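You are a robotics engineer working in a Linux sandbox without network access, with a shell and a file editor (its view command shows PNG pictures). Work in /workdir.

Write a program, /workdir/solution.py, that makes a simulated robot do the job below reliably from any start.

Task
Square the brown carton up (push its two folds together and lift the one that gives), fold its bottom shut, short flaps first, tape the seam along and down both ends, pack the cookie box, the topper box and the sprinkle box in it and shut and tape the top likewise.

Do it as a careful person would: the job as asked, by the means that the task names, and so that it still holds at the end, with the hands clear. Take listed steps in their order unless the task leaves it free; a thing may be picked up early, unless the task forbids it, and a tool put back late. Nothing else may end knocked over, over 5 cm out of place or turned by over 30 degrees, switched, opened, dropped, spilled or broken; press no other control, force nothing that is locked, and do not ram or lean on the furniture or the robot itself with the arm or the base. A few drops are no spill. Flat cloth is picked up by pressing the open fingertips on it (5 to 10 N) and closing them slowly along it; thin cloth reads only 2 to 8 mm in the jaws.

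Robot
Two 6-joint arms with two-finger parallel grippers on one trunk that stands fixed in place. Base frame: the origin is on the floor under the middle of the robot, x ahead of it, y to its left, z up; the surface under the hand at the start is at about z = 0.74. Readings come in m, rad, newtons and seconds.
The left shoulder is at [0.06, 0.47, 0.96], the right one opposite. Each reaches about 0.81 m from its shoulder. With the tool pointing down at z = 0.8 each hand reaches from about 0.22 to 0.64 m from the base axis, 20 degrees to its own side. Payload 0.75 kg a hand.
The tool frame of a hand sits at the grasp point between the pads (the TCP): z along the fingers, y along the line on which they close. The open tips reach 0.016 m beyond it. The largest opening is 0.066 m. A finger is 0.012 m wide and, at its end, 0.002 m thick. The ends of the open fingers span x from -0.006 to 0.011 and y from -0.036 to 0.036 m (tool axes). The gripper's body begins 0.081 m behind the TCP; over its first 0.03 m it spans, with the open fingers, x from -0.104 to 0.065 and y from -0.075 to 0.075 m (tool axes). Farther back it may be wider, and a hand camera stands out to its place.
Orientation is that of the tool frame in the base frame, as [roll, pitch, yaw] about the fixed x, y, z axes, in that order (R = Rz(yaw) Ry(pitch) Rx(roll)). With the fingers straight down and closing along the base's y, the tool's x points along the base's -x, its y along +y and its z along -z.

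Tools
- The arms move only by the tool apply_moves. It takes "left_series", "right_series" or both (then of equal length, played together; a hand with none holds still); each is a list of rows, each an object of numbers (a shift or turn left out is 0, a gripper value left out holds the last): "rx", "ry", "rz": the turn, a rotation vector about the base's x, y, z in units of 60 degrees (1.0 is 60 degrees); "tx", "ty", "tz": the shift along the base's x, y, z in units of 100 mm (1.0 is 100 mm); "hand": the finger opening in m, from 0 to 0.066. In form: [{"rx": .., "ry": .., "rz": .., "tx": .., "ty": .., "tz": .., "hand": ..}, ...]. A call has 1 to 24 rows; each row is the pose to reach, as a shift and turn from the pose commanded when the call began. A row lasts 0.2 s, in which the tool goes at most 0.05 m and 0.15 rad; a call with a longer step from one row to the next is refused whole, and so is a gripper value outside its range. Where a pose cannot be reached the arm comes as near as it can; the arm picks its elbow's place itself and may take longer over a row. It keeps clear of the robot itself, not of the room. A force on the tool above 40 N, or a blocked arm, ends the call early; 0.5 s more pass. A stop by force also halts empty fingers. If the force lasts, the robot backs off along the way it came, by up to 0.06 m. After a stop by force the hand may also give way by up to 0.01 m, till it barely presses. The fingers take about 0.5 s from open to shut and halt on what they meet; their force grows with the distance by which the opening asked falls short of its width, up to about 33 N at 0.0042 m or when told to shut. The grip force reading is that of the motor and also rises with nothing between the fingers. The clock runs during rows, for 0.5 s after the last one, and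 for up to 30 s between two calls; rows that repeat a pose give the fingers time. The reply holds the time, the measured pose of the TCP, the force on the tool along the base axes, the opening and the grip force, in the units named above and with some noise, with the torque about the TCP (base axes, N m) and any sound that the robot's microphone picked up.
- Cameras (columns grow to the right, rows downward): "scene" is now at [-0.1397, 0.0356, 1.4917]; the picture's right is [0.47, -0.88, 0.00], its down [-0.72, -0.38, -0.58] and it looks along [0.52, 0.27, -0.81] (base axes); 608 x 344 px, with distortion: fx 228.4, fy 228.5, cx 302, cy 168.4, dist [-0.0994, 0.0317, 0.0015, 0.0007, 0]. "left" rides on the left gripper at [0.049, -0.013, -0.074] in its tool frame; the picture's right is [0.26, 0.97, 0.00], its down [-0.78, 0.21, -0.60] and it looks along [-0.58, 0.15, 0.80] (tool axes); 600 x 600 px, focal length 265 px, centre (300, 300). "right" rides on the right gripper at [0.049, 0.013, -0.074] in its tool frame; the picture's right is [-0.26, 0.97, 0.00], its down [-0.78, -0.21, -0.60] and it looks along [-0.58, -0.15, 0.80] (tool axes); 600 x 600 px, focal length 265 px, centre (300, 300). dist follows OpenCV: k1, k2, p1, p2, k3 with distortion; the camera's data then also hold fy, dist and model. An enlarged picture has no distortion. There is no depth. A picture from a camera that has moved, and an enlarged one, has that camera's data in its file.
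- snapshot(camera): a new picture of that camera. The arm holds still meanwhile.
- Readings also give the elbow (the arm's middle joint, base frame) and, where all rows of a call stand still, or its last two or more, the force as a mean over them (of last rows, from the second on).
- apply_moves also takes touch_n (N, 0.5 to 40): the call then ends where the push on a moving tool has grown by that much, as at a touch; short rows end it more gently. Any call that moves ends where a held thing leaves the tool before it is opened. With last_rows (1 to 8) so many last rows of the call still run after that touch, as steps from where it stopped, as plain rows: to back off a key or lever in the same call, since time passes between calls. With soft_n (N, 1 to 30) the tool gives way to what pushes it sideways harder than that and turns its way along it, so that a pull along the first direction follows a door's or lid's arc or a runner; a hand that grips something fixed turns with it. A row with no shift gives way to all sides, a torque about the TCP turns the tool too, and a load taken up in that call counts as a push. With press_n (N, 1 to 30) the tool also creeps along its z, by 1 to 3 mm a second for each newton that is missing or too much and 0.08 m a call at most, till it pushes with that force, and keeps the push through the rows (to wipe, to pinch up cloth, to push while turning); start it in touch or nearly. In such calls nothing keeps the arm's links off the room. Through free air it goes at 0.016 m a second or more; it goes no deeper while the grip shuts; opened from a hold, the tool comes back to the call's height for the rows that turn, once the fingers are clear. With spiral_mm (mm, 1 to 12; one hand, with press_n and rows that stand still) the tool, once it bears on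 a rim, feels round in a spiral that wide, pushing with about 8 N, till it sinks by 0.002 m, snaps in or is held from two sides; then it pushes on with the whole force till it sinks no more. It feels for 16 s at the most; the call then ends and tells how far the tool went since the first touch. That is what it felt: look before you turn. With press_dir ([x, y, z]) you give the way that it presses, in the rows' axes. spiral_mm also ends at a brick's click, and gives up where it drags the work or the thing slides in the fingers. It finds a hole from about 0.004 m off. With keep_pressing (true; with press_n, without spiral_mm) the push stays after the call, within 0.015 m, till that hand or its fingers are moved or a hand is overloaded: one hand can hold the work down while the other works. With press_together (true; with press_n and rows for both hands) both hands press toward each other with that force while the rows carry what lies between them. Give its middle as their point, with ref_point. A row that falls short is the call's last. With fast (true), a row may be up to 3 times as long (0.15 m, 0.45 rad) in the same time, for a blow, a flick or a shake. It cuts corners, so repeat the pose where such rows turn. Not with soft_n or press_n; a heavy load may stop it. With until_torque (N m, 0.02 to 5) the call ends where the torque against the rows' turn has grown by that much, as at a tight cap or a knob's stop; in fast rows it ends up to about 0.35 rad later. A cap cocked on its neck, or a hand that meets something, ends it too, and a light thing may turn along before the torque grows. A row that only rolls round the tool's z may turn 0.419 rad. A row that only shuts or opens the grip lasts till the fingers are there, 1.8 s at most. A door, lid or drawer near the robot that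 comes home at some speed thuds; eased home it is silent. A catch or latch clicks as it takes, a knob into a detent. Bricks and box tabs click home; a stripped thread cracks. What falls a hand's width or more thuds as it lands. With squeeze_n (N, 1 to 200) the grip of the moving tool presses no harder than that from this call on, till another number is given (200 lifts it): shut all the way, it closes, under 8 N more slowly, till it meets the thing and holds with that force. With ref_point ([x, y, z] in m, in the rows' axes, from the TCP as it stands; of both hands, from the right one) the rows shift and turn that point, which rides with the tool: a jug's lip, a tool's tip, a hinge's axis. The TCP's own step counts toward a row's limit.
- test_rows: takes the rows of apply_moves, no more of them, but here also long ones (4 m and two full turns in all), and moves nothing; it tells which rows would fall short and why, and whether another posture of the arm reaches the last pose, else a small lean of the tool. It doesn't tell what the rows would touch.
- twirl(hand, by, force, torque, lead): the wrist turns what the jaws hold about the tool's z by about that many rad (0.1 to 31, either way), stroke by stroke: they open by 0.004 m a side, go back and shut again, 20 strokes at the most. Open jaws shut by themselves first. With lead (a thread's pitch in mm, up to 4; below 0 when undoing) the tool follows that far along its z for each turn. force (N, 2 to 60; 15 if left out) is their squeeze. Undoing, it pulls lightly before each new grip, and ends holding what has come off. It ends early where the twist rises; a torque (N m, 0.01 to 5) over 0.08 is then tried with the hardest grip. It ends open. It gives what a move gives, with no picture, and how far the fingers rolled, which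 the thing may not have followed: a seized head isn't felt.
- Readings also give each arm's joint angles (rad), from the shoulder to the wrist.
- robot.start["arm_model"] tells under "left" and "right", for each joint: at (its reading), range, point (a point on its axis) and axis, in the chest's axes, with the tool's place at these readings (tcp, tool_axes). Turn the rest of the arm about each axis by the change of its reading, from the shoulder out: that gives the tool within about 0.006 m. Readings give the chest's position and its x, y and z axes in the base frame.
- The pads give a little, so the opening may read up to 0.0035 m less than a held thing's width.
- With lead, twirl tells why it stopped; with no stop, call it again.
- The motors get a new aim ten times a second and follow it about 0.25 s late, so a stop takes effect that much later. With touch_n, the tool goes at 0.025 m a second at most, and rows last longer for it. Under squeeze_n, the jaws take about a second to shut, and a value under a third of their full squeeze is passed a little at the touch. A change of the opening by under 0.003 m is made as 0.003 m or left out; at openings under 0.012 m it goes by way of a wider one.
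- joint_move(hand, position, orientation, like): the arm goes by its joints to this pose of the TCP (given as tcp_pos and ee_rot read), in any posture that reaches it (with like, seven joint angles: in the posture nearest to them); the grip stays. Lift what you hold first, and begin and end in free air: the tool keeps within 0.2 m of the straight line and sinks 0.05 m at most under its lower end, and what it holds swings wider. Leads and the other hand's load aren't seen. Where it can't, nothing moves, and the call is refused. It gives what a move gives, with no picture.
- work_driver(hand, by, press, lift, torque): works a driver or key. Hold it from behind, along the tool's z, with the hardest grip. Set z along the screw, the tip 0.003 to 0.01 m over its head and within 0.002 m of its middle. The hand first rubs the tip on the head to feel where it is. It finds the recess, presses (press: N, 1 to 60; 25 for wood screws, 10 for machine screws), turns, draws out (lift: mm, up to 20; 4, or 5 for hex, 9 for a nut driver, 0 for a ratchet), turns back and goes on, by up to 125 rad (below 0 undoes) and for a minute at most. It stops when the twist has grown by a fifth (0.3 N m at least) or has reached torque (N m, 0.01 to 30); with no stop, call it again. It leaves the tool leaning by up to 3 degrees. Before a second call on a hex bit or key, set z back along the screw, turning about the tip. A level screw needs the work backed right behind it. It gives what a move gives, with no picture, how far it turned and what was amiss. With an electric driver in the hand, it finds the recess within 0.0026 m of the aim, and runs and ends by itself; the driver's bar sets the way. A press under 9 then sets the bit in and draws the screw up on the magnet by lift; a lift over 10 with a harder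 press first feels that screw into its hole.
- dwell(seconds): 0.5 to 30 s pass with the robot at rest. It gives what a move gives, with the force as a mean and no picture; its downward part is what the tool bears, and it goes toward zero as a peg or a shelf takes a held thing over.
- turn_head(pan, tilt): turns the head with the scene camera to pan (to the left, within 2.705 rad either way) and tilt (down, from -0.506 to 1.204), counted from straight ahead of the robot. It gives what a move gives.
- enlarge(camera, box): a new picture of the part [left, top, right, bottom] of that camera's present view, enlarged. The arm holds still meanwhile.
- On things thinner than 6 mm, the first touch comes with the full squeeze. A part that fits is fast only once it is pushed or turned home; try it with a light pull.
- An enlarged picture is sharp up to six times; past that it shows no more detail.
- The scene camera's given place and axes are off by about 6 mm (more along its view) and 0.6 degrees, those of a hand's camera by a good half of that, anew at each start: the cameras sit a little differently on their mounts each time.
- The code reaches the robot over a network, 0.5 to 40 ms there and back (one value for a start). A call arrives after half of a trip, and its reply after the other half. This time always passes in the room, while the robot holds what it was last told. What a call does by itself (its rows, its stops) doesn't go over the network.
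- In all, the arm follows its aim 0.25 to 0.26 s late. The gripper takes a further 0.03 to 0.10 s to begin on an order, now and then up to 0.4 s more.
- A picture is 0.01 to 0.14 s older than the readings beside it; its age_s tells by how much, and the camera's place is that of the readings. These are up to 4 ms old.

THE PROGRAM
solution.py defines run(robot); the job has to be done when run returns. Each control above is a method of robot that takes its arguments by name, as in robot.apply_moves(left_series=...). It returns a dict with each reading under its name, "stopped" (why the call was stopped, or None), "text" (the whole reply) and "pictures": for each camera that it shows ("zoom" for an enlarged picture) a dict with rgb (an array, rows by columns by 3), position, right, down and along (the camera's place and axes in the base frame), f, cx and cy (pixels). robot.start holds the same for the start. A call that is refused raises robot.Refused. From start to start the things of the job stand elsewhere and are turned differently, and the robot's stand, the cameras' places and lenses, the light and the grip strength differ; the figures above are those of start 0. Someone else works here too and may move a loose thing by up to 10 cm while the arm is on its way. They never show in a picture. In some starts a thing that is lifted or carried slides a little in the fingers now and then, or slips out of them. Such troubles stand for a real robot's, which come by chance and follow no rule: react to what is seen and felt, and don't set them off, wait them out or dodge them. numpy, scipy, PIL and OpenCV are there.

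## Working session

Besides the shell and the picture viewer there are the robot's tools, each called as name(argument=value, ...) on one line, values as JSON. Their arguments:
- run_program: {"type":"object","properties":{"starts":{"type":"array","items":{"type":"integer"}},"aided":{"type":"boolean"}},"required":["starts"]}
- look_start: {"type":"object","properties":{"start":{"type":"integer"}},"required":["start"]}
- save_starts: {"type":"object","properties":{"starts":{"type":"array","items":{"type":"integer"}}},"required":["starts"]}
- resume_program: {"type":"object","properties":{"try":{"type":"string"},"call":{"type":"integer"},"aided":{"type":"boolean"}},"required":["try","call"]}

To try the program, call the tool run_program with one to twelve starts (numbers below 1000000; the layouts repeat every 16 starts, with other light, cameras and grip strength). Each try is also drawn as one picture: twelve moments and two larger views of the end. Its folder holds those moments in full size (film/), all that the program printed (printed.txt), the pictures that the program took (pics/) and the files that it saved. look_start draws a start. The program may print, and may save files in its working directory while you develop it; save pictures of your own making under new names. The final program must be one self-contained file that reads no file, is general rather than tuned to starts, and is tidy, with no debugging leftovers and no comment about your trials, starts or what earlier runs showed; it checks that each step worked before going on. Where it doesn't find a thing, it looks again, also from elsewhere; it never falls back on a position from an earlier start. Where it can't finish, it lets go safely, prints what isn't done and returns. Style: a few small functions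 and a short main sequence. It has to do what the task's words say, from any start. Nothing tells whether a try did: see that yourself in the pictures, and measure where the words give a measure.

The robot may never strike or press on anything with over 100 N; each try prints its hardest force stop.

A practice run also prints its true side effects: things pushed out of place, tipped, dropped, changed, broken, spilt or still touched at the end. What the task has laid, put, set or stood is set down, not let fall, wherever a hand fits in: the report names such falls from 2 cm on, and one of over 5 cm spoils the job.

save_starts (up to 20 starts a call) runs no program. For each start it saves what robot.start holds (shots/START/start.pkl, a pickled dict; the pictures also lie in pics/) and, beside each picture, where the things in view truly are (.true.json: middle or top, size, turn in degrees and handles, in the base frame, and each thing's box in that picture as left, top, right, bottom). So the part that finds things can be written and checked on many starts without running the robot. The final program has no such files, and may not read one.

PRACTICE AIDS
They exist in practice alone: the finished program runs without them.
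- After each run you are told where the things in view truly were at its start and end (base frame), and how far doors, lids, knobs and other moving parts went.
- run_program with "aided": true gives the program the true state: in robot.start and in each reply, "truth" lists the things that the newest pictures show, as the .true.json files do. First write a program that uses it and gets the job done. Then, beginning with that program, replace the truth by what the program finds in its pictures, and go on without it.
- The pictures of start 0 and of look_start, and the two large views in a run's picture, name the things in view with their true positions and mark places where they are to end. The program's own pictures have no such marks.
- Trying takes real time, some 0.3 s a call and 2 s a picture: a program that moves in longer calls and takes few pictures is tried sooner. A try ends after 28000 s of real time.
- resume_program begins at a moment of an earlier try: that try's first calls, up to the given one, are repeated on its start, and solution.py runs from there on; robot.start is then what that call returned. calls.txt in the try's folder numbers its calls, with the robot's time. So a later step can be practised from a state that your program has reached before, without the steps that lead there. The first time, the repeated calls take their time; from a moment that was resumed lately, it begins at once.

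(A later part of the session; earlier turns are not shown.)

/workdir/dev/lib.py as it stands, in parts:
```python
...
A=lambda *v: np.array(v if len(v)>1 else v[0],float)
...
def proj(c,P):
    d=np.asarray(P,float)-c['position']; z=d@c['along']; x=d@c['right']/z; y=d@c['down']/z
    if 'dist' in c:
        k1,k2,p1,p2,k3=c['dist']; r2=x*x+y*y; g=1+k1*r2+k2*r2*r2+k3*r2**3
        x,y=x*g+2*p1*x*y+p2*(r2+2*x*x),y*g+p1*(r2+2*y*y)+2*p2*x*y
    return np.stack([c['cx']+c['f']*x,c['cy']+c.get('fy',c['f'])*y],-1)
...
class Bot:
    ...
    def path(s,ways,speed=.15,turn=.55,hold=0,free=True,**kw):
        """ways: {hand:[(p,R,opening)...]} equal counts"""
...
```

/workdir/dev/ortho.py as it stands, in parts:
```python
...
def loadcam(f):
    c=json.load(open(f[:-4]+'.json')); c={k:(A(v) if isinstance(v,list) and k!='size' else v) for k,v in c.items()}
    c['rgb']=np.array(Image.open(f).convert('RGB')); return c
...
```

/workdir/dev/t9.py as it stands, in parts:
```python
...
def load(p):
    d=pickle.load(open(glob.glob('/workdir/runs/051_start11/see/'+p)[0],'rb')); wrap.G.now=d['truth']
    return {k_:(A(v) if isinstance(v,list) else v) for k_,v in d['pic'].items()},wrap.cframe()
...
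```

```bash
cd /workdir; ls runs | tail -30 | tr '\n' ' '; echo; ls runs/056_start13/see | tr '\n' ' '; echo; cat dev/sv.py dev/ortho.py dev/ed.py; ls shots/0 shots/0/pics; cat shots/0/pics/000_scene.true.json | head -c 3000
```

```text
040_start8 041_start10 041_start11 041_start13 042_start11 042_start13 042_start27 043_start11 043_start27 044_start11 044_start13 044_start14 045_start13 046_start13 047_start11 047_start14 048_start11 049_start11 050_start11 051_start11 052_start11 053_start11 054_start11 055_start11 056_start1 056_start13 056_start14 056_start2 056_start24 056_start7 
003_table.pkl 004_table.pkl 010_table.pkl 016_table.pkl 022_table.pkl 038_tube.pkl 047_open.pkl 053_tucked.pkl 060_tucked.pkl 074_held.pkl 075_gun.pkl 088_roller.pkl 102_roller.pkl 118_roller.pkl 141_taped.pkl 142_gun.pkl 143_taped.pkl 154_on end.pkl 163_upright.pkl 169_table.pkl 170_splayed.pkl 172_box.pkl 177_held.pkl 183_table.pkl 184_splayed.pkl 186_box.pkl 191_held.pkl 197_table.pkl 198_splayed.pkl 200_box.pkl 205_held.pkl 211_splayed.pkl 228_held.pkl 234_held.pkl 235_held.pkl 236_gun.pkl 249_roller.pkl 263_roller.pkl 278_roller.pkl 293_fail.pkl 
import sys,glob,pickle,cv2,numpy as np
from PIL import Image
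# sv cols scale gamma pattern... : montage of see/*.pkl pictures
cols,s,g=int(sys.argv[1]),float(sys.argv[2]),float(sys.argv[3]); ims=[]
for p in sys.argv[4:]:
    r,k=p.split(':')
    for f in sorted(glob.glob(f'/workdir/runs/{r}/see/{k}*.pkl')):
        im=pickle.load(open(f,'rb'))['pic']['rgb']; im=((im/255.)**g*255).astype('uint8'); im=cv2.resize(im,(int(608*s),int(608*s*im.shape[0]/im.shape[1])),interpolation=cv2.INTER_AREA)
        cv2.putText(im,f.split('/')[-3][-7:]+' '+f.split('/')[-1][:-4],(2,12),0,.4,(0,0,255)); ims.append(im)
H=max(i.shape[0] for i in ims); ims=[np.pad(i,((0,H-i.shape[0]),(0,0),(0,0))) for i in ims]
while len(ims)%cols: ims.append(ims[0]*0)
Image.fromarray(np.vstack([np.hstack(ims[i:i+cols]) for i in range(0,len(ims),cols)])).save('/workdir/v/a.png')
import sys,json; sys.path.insert(0,'/workdir/dev')
from lib import *
from PIL import Image
def loadcam(f):
    c=json.load(open(f[:-4]+'.json')); c={k:(A(v) if isinstance(v,list) and k!='size' else v) for k,v in c.items()}
    c['rgb']=np.array(Image.open(f).convert('RGB')); return c
def ortho(c,o,ex,ey,xr,yr,res=.0005,grid=.02):
    xs=np.arange(*xr,res); ys=np.arange(yr[1],yr[0],-res); XX,YY=np.meshgrid(xs,ys)
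    P=o+XX[...,None]*ex+YY[...,None]*ey; uv=proj(c,P).astype(np.float32)
    im=cv2.remap(c['rgb'],uv[...,0]-.5,uv[...,1]-.5,cv2.INTER_LINEAR).copy()
    if grid:
        for x in np.arange(np.ceil(xr[0]/grid)*grid,xr[1],grid):
            i=int((x-xr[0])/res); im[::4,min(i,im.shape[1]-1)]=(0,255,255); cv2.putText(im,'%d'%round(x*1000),(i,12),0,.35,(0,0,255))
        for y in np.arange(np.ceil(yr[0]/grid)*grid,yr[1],grid):
            i=int((yr[1]-y)/res); im[min(i,im.shape[0]-1),::4]=(0,255,255); cv2.putText(im,'%d'%round(y*1000),(0,i),0,.35,(0,0,255))
    return im
def sub(f,a,b):
    f='/workdir/'+f; s=open(f).read(); assert s.count(a)==1,(a,s.count(a)); open(f,'w').write(s.replace(a,b))
def cut(f,a,b,new):
    """replace from the start of a up to (not including) b"""
    f='/workdir/'+f; s=open(f).read(); assert s.count(a)==1,(a,s.count(a)); i=s.index(a); j=s.index(b,i+1) if b else len(s); open(f,'w').write(s[:i]+new+s[j:])
shots/0:
pics
start.pkl

shots/0/pics:
000_left.json
000_left.png
000_left.true.json
000_right.json
000_right.png
000_right.true.json
000_scene.json
000_scene.png
000_scene.true.json
{"time_s": 0.0, "things": [{"name": "brown carton", "centre": [0.351, 0.137, 0.742], "size": [0.22, 0.096, 0.004], "yaw": -71.0, "tilt": 0, "foot_top_z": [0.74, 0.743]}, {"name": "cookie box", "centre": [0.591, 0.167, 0.759], "size": [0.115, 0.056, 0.038], "yaw": 154.0, "tilt": 0, "foot_top_z": [0.74, 0.778], "box": [341, 123, 370, 147]}, {"name": "brown carton inside", "top": [0.312, 0.124, 0.818], "size": [0.208, 0.138], "yaw": -71.0}, {"name": "topper box", "centre": [0.59, 0.387, 0.757], "size": [0.095, 0.05, 0.034], "yaw": -179.0, "tilt": 0, "foot_top_z": [0.74, 0.774], "box": [301, 108, 320, 129]}, {"name": "sprinkle box", "centre": [0.588, -0.134, 0.758], "size":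 [0.075, 0.046, 0.036], "yaw": 13.0, "tilt": 0, "foot_top_z": [0.74, 0.776], "box": [415, 150, 430, 172]}, {"name": "brown carton back bottom flap", "centre": [0.319, -0.033, 0.751], "handles": [[0.302, -0.076, 0.751]], "moves": "turns", "axis": [0.33, -0.95, 0.0], "pivot": [0.355, -0.02, 0.751], "now": 0.0, "shut_open": [90.0, 0.0], "box": [349, 189, 410, 218]}, {"name": "brown carton back wall", "centre": [0.4, -0.005, 0.751], "moves": "turns", "axis": [-0.95, -0.33, 0.0], "pivot": [0.436, -0.109, 0.749], "now": 178.0, "shut_open": [90.0, 0.0], "box": [350, 168, 410, 199]}, {"name": "brown carton left top flap", "centre": [0.418, 0.197, 0.748], "handles": [[0.446, 0.207, 0.748]], "moves": "turns", "axis": [-0.32, 0.95, -0.03], "pivot": [0.382, 0.185, 0.748], "now": 0.0, "shut_open": [90.0, 0.0], "box": [313, 151, 350, 169]}, {"name": "brown carton left wall", "centre": [0.34, 0.17, 0.748], "moves": "turns", "axis": [-0.95, -0.33, 0.0], "pivot": [0.364, 0.099, 0.749], "now": 2.0, "shut_open": [90.0, 0.0], "box": [310, 165, 350, 190]}, {"name": "brown carton front bottom flap", "centre": [0.27, 0.109, 0.742], "handles": [[0.23, 0.133, 0.742]], "moves": "turns", "axis": [-0.33, 0.95, 0.0], "pivot": [0.306, 0.122, 0.742], "now": 0.0, "shut_open": [90.0, 0.0], "box": [323, 190, 367, 213]}, {"name": "brown carton left bottom flap", "centre": [0.262, 0.144, 0.748], "handles": [[0.242, 0.111, 0.749]], "moves": "turns", "axis": [0.32, -0.95, 0.03], "pivot": [0.298, 0.156, 0.748], "now": 0.0, "shut_open": [90.0, 0.0], "box": [308, 184, 349, 207]}, {"name": "brown carton front top flap", "centre": [0.433, 0.165, 0.742], "handles": [[0.461, 0.175, 0.742]], "moves": "turns", "axis": [0.33, -0.95, 0.0], "pivot": [0.397, 0.153, 0.742], "now": 0.0, "shut_open": [90.0, 0.0]}, {"name":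 "brown carton back top flap", "centre": [0.482, 0.024, 0.751], "handles": [[0.51, 0.033, 0.751]], "moves": "turns", "axis": [-0.33, 0.95, 0.0], "pivot": [0.446, 0.011, 0.751], "now": 0.0, "shut_open": [90.0, 0.0], "box": [351, 154, 405, 176]}, {"name": "red tape gun", "centre": [0.468, -0.303, 0.769], "size": [0.307, 0.125, 0.058], "yaw": 20.0, "tilt": 0, "foot_top_z": [0.74, 0.798], "handles": [[0.386, -0.351, 0.769]], "box": [439, 163, 485, 243]}]}
```

```bash
cd /workdir; python - <<'E'
import pickle,numpy as np
d=pickle.load(open('runs/056_start13/see/'+sorted(__import__('os').listdir('runs/056_start13/see'))[2],'rb'))
p=d['pic']; print({k:(v.shape if hasattr(v,'shape') and v.size>9 else v) for k,v in p.items()}); print(d['args']); print(d['read'])
for k,v in d['truth'].items(): print(k,v)
E
```

```text
{'position': array([-0.1312,  0.0074,  1.4917]), 'right': array([ 0.0979, -0.9952,  0.    ]), 'down': array([-0.8086, -0.0796, -0.583 ]), 'along': array([ 0.5802,  0.0571, -0.8125]), 'f': 526.8, 'cx': 288.2, 'cy': 211.4, 'age_s': 0.082, 'rgb': (346, 608, 3)}
{'camera': 'scene', 'box': [142, 52, 479, 243]}
{'left_tcp_pos': [0.3019, 0.4006, 1.0386], 'left_ee_rot': [3.14, -0.001, -3.135], 'left_ft_force': [3.5, -0.2, 2.0], 'left_wrist_torque': [-0.01, -0.02, -0.08], 'left_grip_width': 0.0, 'left_finger_force': 21.3, 'left_joint angles': [0.279, -0.349, 0.0, 2.0, -0.002, 1.494, 0.286], 'left_elbow': [0.0149, 0.483, 1.2619], 'right_tcp_pos': [0.2984, -0.3999, 1.0478], 'right_ee_rot': [3.121, 0.003, -3.136], 'right_ft_force': [2.3, 1.8, 0.7], 'right_wrist_torque': [-0.04, 0.02, -0.08], 'right_grip_width': 0.0659, 'right_finger_force': 0.0, 'right_joint angles': [0.271, -0.37, 0.0, 1.986, 0.019, 1.517, 0.262], 'right_elbow': [0.0091, -0.484, 1.261]}
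c {'name': 'brown carton', 'centre': [0.324, 0.243, 0.742], 'size': [0.22, 0.096, 0.004], 'yaw': -80.0, 'tilt': 0, 'foot_top_z': [0.74, 0.743]}
cookie box {'name': 'cookie box', 'centre': [0.523, 0.413, 0.759], 'size': [0.115, 0.056, 0.038], 'yaw': 170.0, 'tilt': 0, 'foot_top_z': [0.74, 0.778]}
c inside {'name': 'brown carton inside', 'top': [0.282, 0.236, 0.818], 'size': [0.208, 0.138], 'yaw': -80.0}
topper box {'name': 'topper box', 'centre': [0.596, 0.278, 0.757], 'size': [0.095, 0.05, 0.034], 'yaw': 12.0, 'tilt': 0, 'foot_top_z': [0.74, 0.774]}
sprinkle box {'name': 'sprinkle box', 'centre': [0.572, -0.066, 0.758], 'size': [0.075, 0.046, 0.036], 'yaw': -8.0, 'tilt': 0, 'foot_top_z': [0.74, 0.776]}
small dropper bottle {'name': 'small dropper bottle', 'centre': [0.308, -0.597, 0.773], 'size': [0.024, 0.024, 0.066], 'yaw': -90.0, 'tilt': 0, 'foot_top_z': [0.74, 0.806]}
c left wall {'name': 'brown carton left wall', 'centre': [0.317, 0.278, 0.748], 'moves': 'turns', 'axis': [-0.98, -0.18, 0.0], 'pivot': [0.331, 0.204, 0.749], 'now': 2.0, 'shut_open': [90.0, 0.0]}
c left top flap {'name': 'brown carton left top flap', 'centre': [0.399, 0.292, 0.748], 'handles': [[0.428, 0.298, 0.748]], 'moves': 'turns', 'axis': [-0.18, 0.98, -0.03], 'pivot': [0.361, 0.285, 0.748], 'now': 0.0, 'shut_open': [90.0, 0.0]}
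c left bottom flap {'name': 'brown carton left bottom flap', 'centre': [0.236, 0.263, 0.748], 'handles': [[0.211, 0.234, 0.749]], 'moves': 'turns', 'axis': [0.18, -0.98, 0.03], 'pivot': [0.274, 0.27, 0.748], 'now': 0.0, 'shut_open': [90.0, 0.0]}
c front top flap {'name': 'brown carton front top flap', 'centre': [0.409, 0.258, 0.742], 'handles': [[0.438, 0.264, 0.742]], 'moves': 'turns', 'axis': [0.18, -0.98, 0.0], 'pivot': [0.371, 0.252, 0.742], 'now': 0.0, 'shut_open': [90.0, 0.0]}
c front bottom flap {'name': 'brown carton front bottom flap', 'centre': [0.239, 0.228, 0.742], 'handles': [[0.203, 0.257, 0.742]], 'moves': 'turns', 'axis': [-0.18, 0.98, 0.0], 'pivot': [0.276, 0.234, 0.742], 'now': 0.0, 'shut_open': [90.0, 0.0]}
colour holder {'name': 'colour holder', 'centre': [0.418, -0.555, 0.753], 'size': [0.3, 0.056, 0.025], 'yaw': -90.0, 'tilt': 0, 'foot_top_z': [0.74, 0.765]}
```

```bash
cd /workdir; python dev/sv.py 3 1 0.8 056_start13:003 056_start13:022 056_start13:038 056_start13:047 056_start13:053 056_start13:060 056_start13:074 056_start13:075 056_start13:088 056_start13:102 056_start13:118 056_start13:141; cp v/a.png v/b.png;  python dev/sv.py 3 1 0.8 056_start13:154 056_start13:163 056_start13:169 056_start13:170 056_start13:177 056_start13:211 056_start13:228 056_start13:235 056_start13:249 056_start13:263 056_start13:278 056_start13:293
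```

```text
(no output)
```

View /workdir/v/b.png

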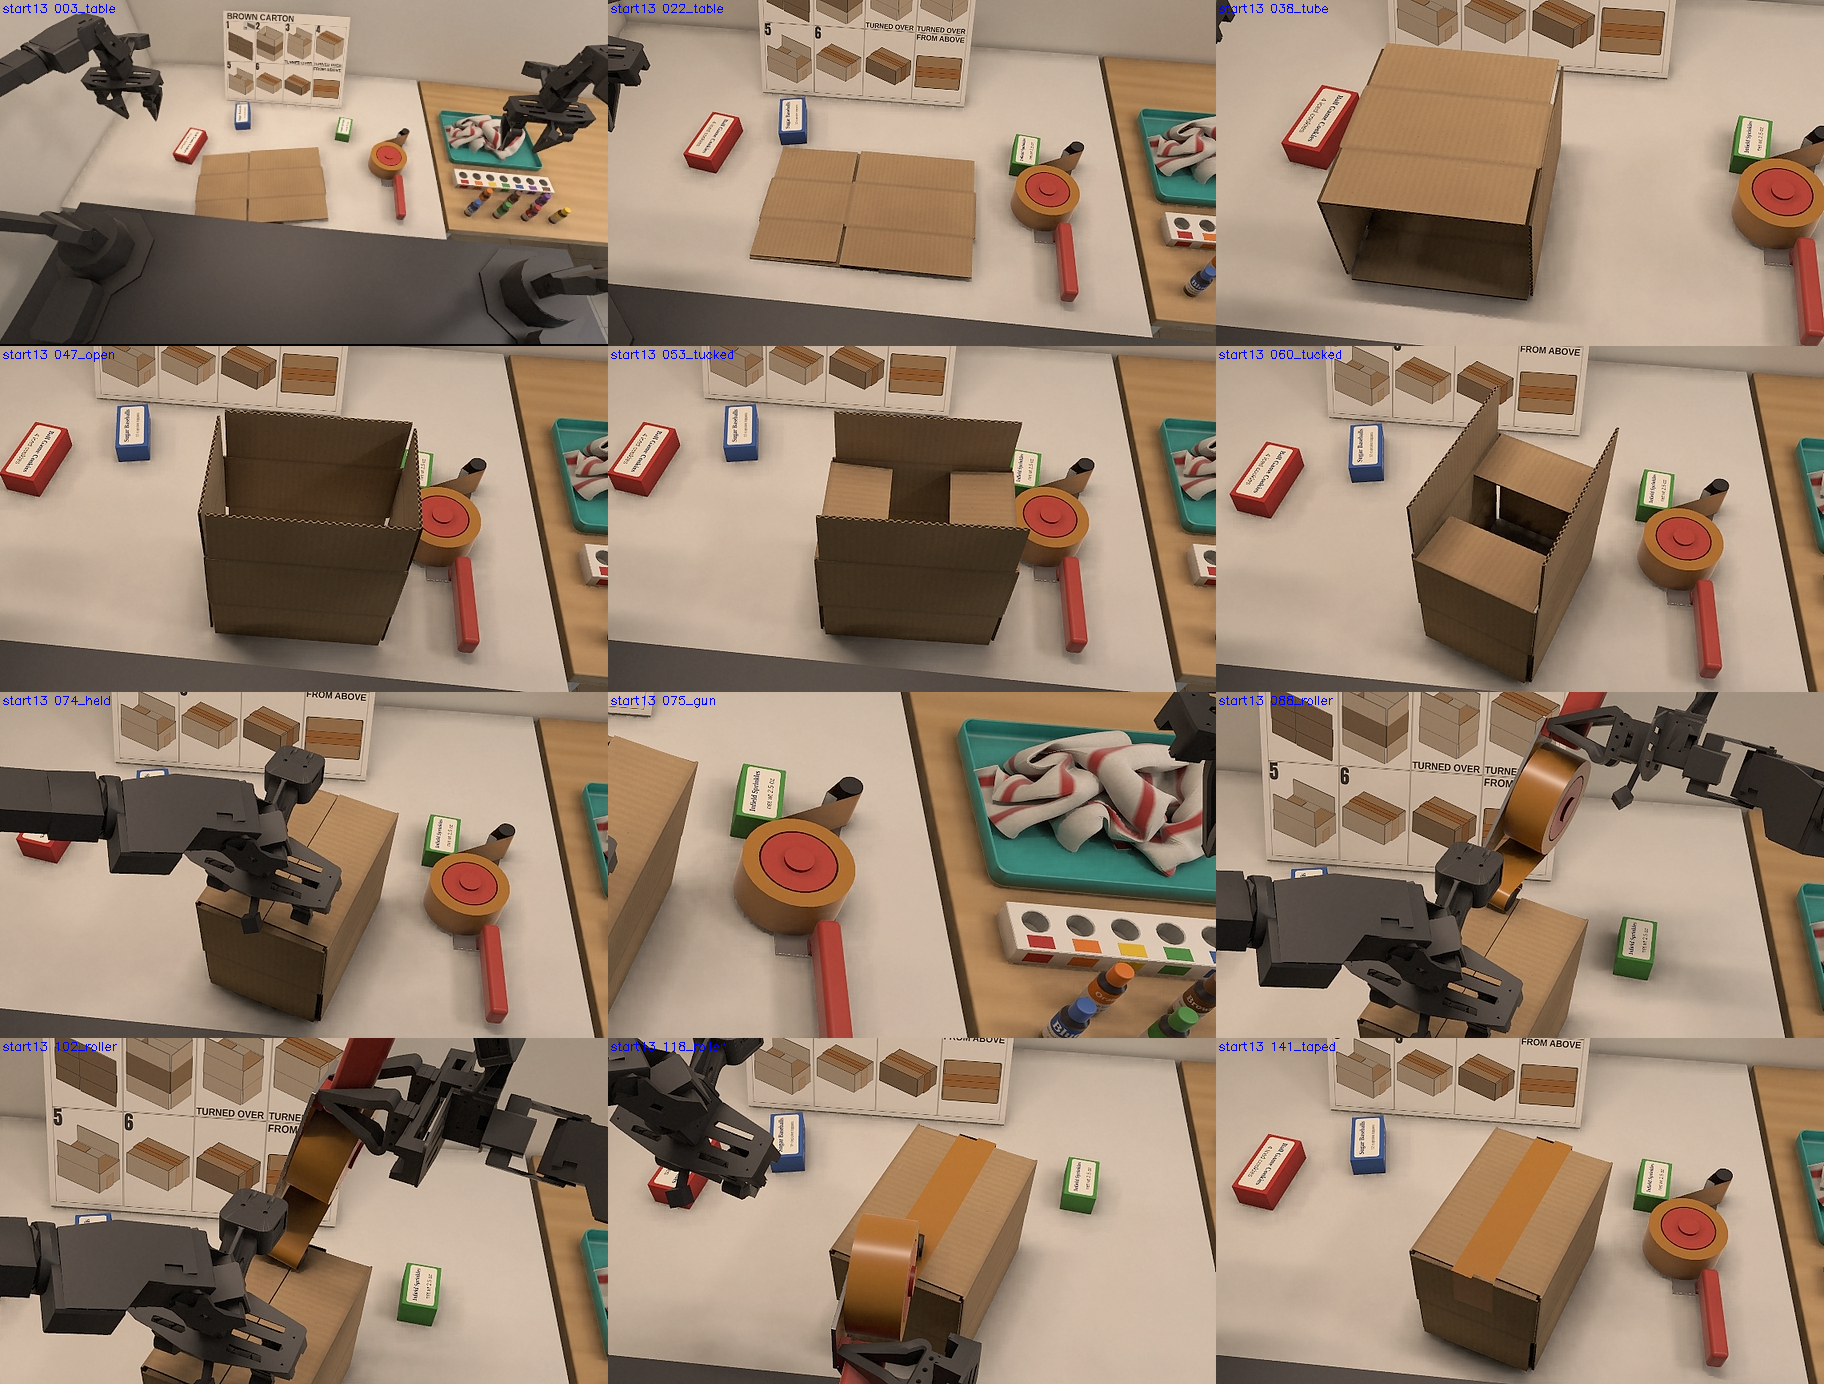

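View /workdir/v/a.png

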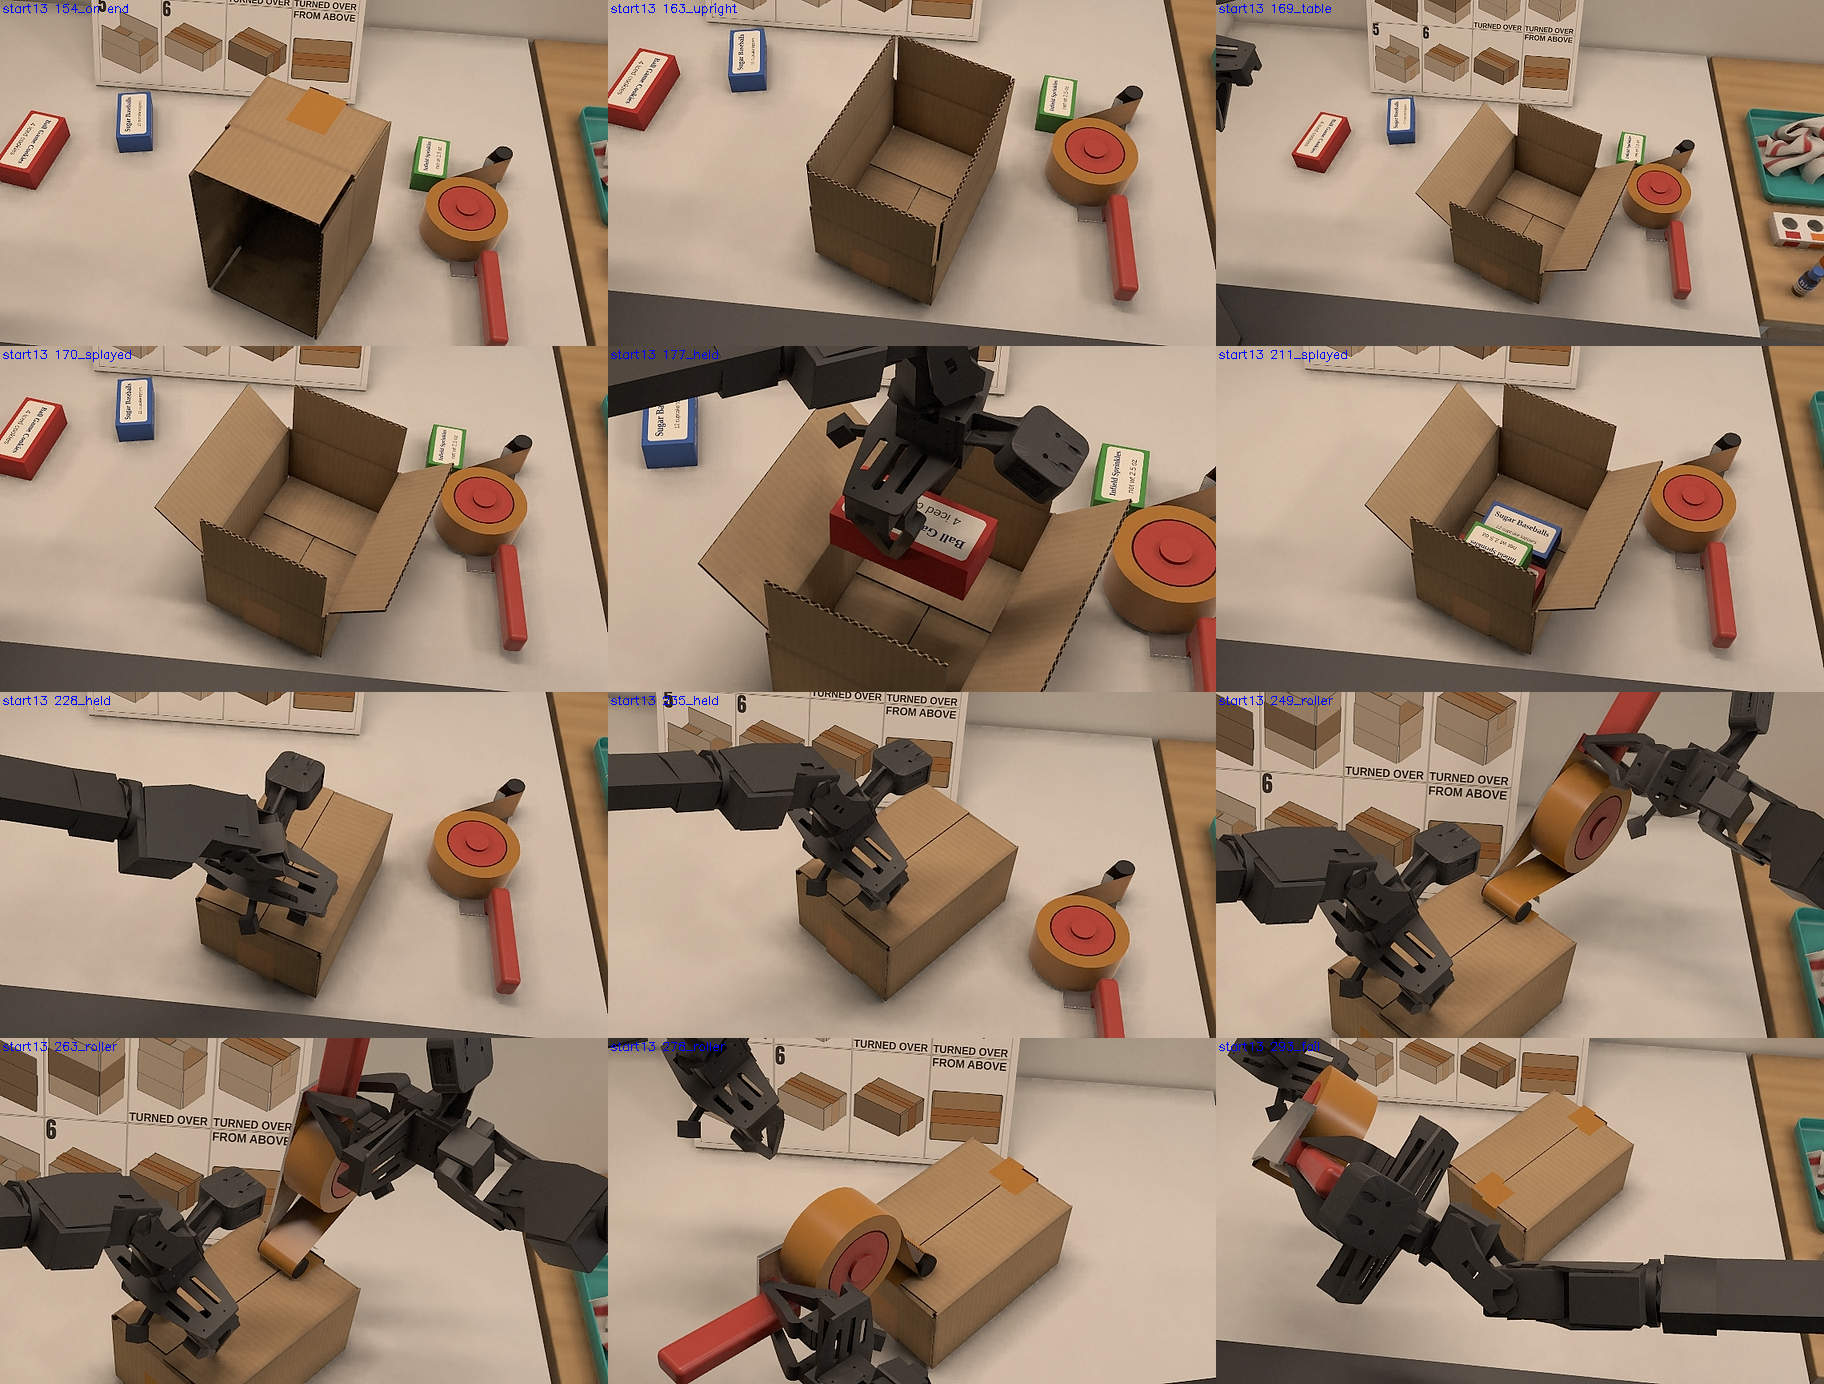

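```bash
cd /workdir; python dev/sv.py 3 1 0.6 056_start24:003 056_start1:003 056_start14:003 056_start2:003 056_start7:003 041_start10:003; ls runs/*/see/003* | wc -l; python - <<'E'
import pickle,glob
for f in sorted(glob.glob('/workdir/runs/05[6]*/see/003*')):
    p=pickle.load(open(f,'rb'))['pic']; print(f[14:28],p['position'],p['along'],p['f'],p['cx'],p['cy'],p.get('dist'),p.get('fy'),p['rgb'].shape)
E
```

```text
23
056_start1/see [-0.1312  0.0078  1.4918] [ 0.5807  0.0592 -0.812 ] 306.8 302.0 168.4 [-0.0994  0.0317  0.0015  0.0007  0.    ] 306.9 (344, 608, 3)
056_start13/se [-0.1312  0.0074  1.4917] [ 0.5801  0.0571 -0.8125] 305.0 302.0 168.4 [-0.0994  0.0317  0.0015  0.0007  0.    ] 305.1 (344, 608, 3)
056_start14/se [-0.1313  0.0076  1.4917] [ 0.5795  0.0583 -0.8129] 230.7 302.0 168.4 [-0.0994  0.0317  0.0015  0.0007  0.    ] 230.8 (344, 608, 3)
056_start2/see [-0.1312  0.0074  1.4916] [ 0.5794  0.0571 -0.813 ] 248.3 302.0 168.4 [-0.0994  0.0317  0.0015  0.0007  0.    ] 248.4 (344, 608, 3)
056_start24/se [-0.1314  0.0076  1.4915] [ 0.5779  0.0582 -0.814 ] 236.7 302.0 168.4 [-0.0994  0.0317  0.0015  0.0007  0.    ] 236.7 (344, 608, 3)
056_start7/see [-0.1312  0.0076  1.4917] [ 0.5798  0.0581 -0.8127] 278.4 302.0 168.4 [-0.0994  0.0317  0.0015  0.0007  0.    ] 278.4 (344, 608, 3)
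```

View /workdir/v/a.png

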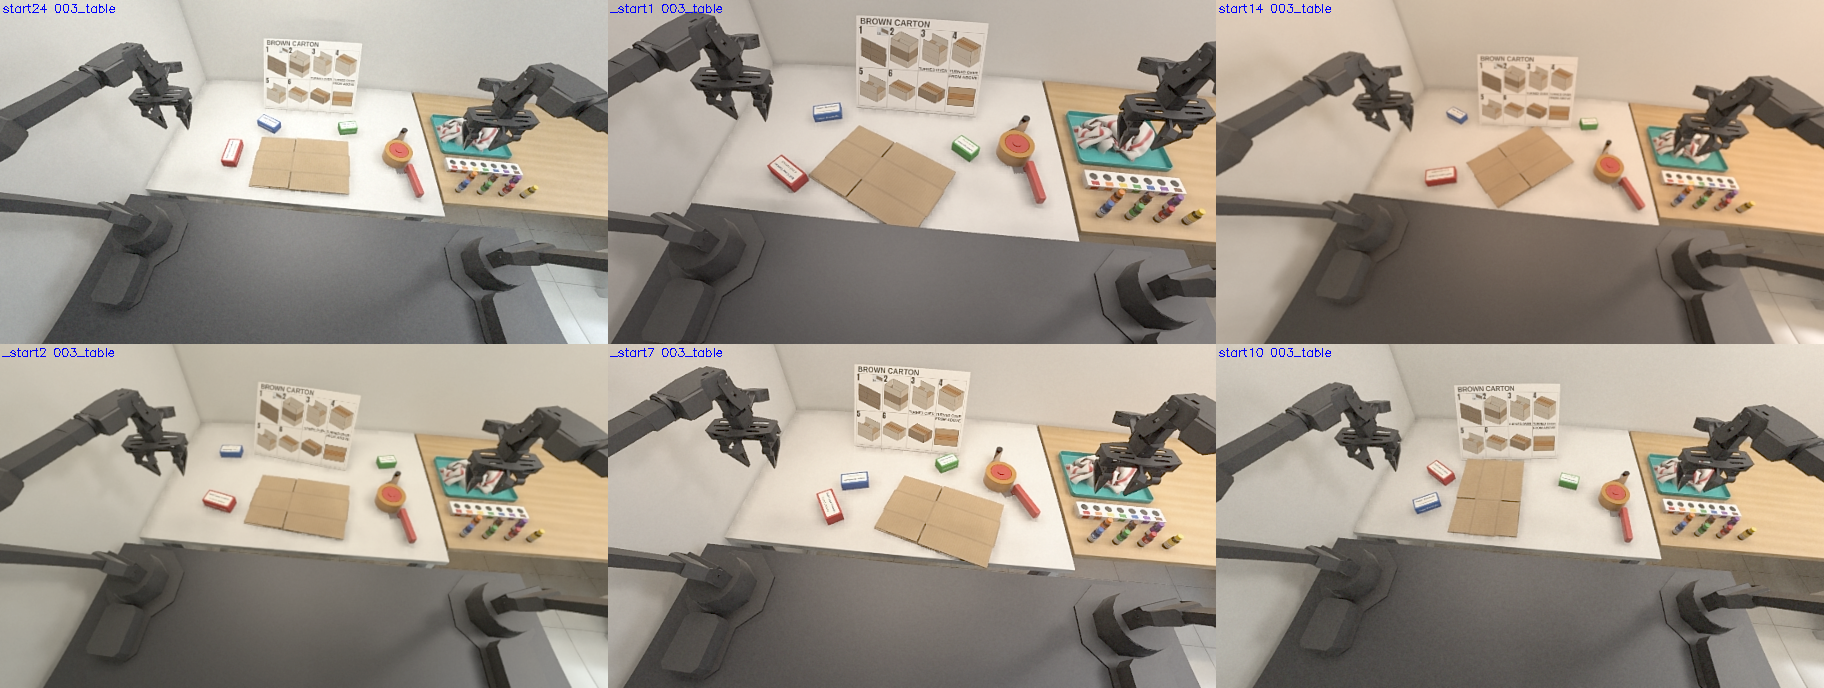

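save_starts(starts=[100,101,102,103,104,105,106,107,108,109,110,111,112,113,114,115,116,117,118,119])

```text
shots/100: start.pkl, pics/000_scene.true.json, pics/000_right.true.json, pics/000_left.true.json
shots/101: start.pkl, pics/000_scene.true.json, pics/000_right.true.json, pics/000_left.true.json
shots/102: start.pkl, pics/000_scene.true.json, pics/000_right.true.json, pics/000_left.true.json
shots/103: start.pkl, pics/000_scene.true.json, pics/000_right.true.json, pics/000_left.true.json
shots/104: start.pkl, pics/000_scene.true.json, pics/000_right.true.json, pics/000_left.true.json
shots/105: start.pkl, pics/000_scene.true.json, pics/000_right.true.json, pics/000_left.true.json
shots/106: start.pkl, pics/000_scene.true.json, pics/000_right.true.json, pics/000_left.true.json
shots/107: start.pkl, pics/000_scene.true.json, pics/000_right.true.json, pics/000_left.true.json
shots/108: start.pkl, pics/000_scene.true.json, pics/000_right.true.json, pics/000_left.true.json
shots/109: start.pkl, pics/000_scene.true.json, pics/000_right.true.json, pics/000_left.true.json
shots/110: start.pkl, pics/000_scene.true.json, pics/000_right.true.json, pics/000_left.true.json
shots/111: start.pkl, pics/000_scene.true.json, pics/000_right.true.json, pics/000_left.true.json
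shots/112: start.pkl, pics/000_scene.true.json, pics/000_right.true.json, pics/000_left.true.json
shots/113: start.pkl, pics/000_scene.true.json, pics/000_right.true.json, pics/000_left.true.json
shots/114: start.pkl, pics/000_scene.true.json, pics/000_right.true.json, pics/000_left.true.json
shots/115: start.pkl, pics/000_scene.true.json, pics/000_right.true.json, pics/000_left.true.json
shots/116: start.pkl, pics/000_scene.true.json, pics/000_right.true.json, pics/000_left.true.json
shots/117: start.pkl, pics/000_scene.true.json, pics/000_right.true.json, pics/000_left.true.json
shots/118: start.pkl, pics/000_scene.true.json, pics/000_right.true.json, pics/000_left.true.json
shots/119: start.pkl, pics/000_scene.true.json, pics/000_right.true.json, pics/000_left.true.json
```

```bash
cd /workdir; cat > dev/cs.py <<'E'
import sys,glob,pickle,json; sys.path.insert(0,'/workdir/dev')
import numpy as np,cv2
from lib import proj,A
from ortho import loadcam
def Rz(a): a=np.radians(a); return A([[np.cos(a),-np.sin(a),0],[np.sin(a),np.cos(a),0],[0,0,1]])
rows=[]
for s in list(range(16))+list(range(100,120)):
    f=f'shots/{s}/pics/000_scene.png'; c=loadcam(f); T={t['name']:t for t in json.load(open(f[:-4]+'.true.json'))['things']}
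    im=c['rgb'].astype(float)+1
    def px(P):
        uv=proj(c,A(P)).reshape(-1,2).astype(int); ok=(uv[:,0]>=0)&(uv[:,0]<608)&(uv[:,1]>=0)&(uv[:,1]<344); return im[uv[ok,1],uv[ok,0]]
    g=np.mgrid[.28:.62:.01,-.3:.5:.01].reshape(2,-1).T; p=px(np.c_[g,np.full(len(g),.74)])
    l=p.min(1); w=np.median(p[l>=np.percentile(l,50)],0)
    def f3(p): p=np.log(p/w); return np.c_[p[:,1],p[:,0]-p[:,1],p[:,2]-p[:,1]]
    ca=T['brown carton']; g=np.mgrid[-.08:.08:.01,-.08:.08:.01].reshape(2,-1).T; p=f3(px(A(ca['centre'])+np.c_[g,np.zeros(len(g))])); p=p[p[:,0]>-.9]
    o=f'{s:3d} f{c["f"]:.0f} w{w.astype(int)} card{np.round(np.median(p,0),2)}'
    for n,k in(('cookie box',lambda p:p[:,1]),('topper box',lambda p:p[:,2]),('sprinkle box',lambda p:-p[:,1]-p[:,2])):
        if n in T:
            g=np.mgrid[-.05:.05:.003,-.05:.05:.003].reshape(2,-1).T; p=f3(px(A(T[n]['centre'])+np.c_[g,np.zeros(len(g))]))
            if len(p): o+=f' {n[:3]}{np.round(np.median(p[k(p)>np.percentile(k(p),92)],0),2)}'
    if s%3==0 or s in(13,14): print(o)
E
python dev/cs.py; python - <<'E'
import pickle,numpy as np
def at(f,pts):
    im=pickle.load(open('/workdir/runs/056_start13/see/'+f+'.pkl','rb'))['pic']['rgb'].astype(float)+1
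    w=None
    for n,(x,y) in pts.items():
        p=im[y-1:y+2,x-1:x+2].mean((0,1)); w=p if w is None else w; l=np.log(p/w); print(n,p.astype(int),np.round([l[1],l[0]-l[1],l[2]-l[1]],2),end=' | ')
    print()
at('141_taped',dict(table=(100,220),top=(260,160),tape=(300,170),near=(220,270),neartape=(255,255),side=(365,200),rolltop=(437,190),rollside=(465,235),hub=(462,185),handle=(508,280),wood=(595,200),plate=(30,340),strand=(497,160)))
at('118_roller',dict(table=(500,280),robot=(60,50),robot2=(120,130),roll=(275,250),rollshine=(275,207),leaf=(280,45),leaf2=(335,45)))
at('154_on end',dict(table=(100,280),inside=(270,250),inside2=(220,220),shadow=(200,300)))
E
```

```text
  0 f228 w[254 242 216] card[-0.45  0.2  -0.32] coo[-1.83  1.18 -0.18] top[-1.41 -0.33  0.57] spr[-0.83 -0.58 -0.79]
  3 f231 w[209 178 151] card[-0.43  0.2  -0.3 ] coo[-2.05  1.21 -0.17] top[-1.57 -0.38  0.64] spr[-0.89 -0.55 -0.76]
table [195 170 145] [0. 0. 0.] | top [154 108  67] [-0.45  0.21 -0.31] | tape [167  96  37] [-0.57  0.41 -0.8 ] | near [52 36 21] [-1.55  0.22 -0.38] | neartape [56 37 21] [-1.53  0.28 -0.4 ] | side [86 62 41] [-1.    0.18 -0.25] | rolltop [162  92  34] [-0.61  0.42 -0.83] | rollside [62 37 21] [-1.52  0.38 -0.42] | hub [157  46  35] [-1.3   1.08 -0.1 ] | handle [161 110  94] [-0.44  0.24  0.01] | wood [103  71  40] [-0.87  0.24 -0.39] | plate [54 47 42] [-1.28  0.    0.04] | strand [99 64 40] [-0.97  0.29 -0.32] | 
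table [200 174 151] [0. 0. 0.] | robot [57 49 42] [-1.26  0.01  0.  ] | robot2 [44 37 33] [-1.52  0.03  0.  ] | roll [117  66  20] [-0.97  0.43 -1.03] | rollshine [177 118  76] [-0.38  0.26 -0.3 ] | leaf [79 57 40] [-1.1   0.18 -0.23] | leaf2 [113  68  36] [-0.93  0.37 -0.49] | 
table [187 162 140] [0. 0. 0.] | inside [13  8  4] [-2.98  0.35 -0.55] | inside2 [35 25 14] [-1.86  0.18 -0.44] | shadow [153 133 112] [-0.2  -0.   -0.02] | Traceback (most recent call last):
  File "/workdir/dev/cs.py", line 15, in <module>
    ca=T['brown carton']; g=np.mgrid[-.08:.08:.01,-.08:.08:.01].reshape(2,-1).T; p=f3(px(A(ca['centre'])+np.c_[g,np.zeros(len(g))])); p=p[p[:,0]>-.9]
       ~^^^^^^^^^^^^^^^^
KeyError: 'brown carton'
```

```bash
cd /workdir; grep -h "held off" runs/05*/log.txt runs/05*/printed.txt | sort -u | head -20; ls runs/*/see/*.pkl | sed 's/.*\/[0-9]*_//' | sort | uniq -c | tr '\n' ' '; python dev/sv.py 4 .75 0.8 056_start13:172 056_start13:186 056_start13:200 051_start11:*box 056_start24:*roller 056_start1:*roller 056_start2:*roller 056_start14:*roller
```

```text
   held off [  3. -13.  -1.] -113.0
   held off [ 1.  1. -3.] 66.0
   held off [ 2. -2.  1.] -112.0
   held off [-0. -9. -4.] 68.0
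   held off [-1. -1. -5.] 65.0
   held off [-2. -5. -1.] 68.0
      6 box.pkl      25 fail.pkl      10 gun.pkl      18 held.pkl       2 on end.pkl      11 open.pkl      18 roller.pkl       8 splayed.pkl     107 table.pkl       6 taped.pkl       1 top.pkl      16 tube.pkl      24 tucked.pkl       3 upright.pkl       1 w.pkl       1 z.pkl 
```

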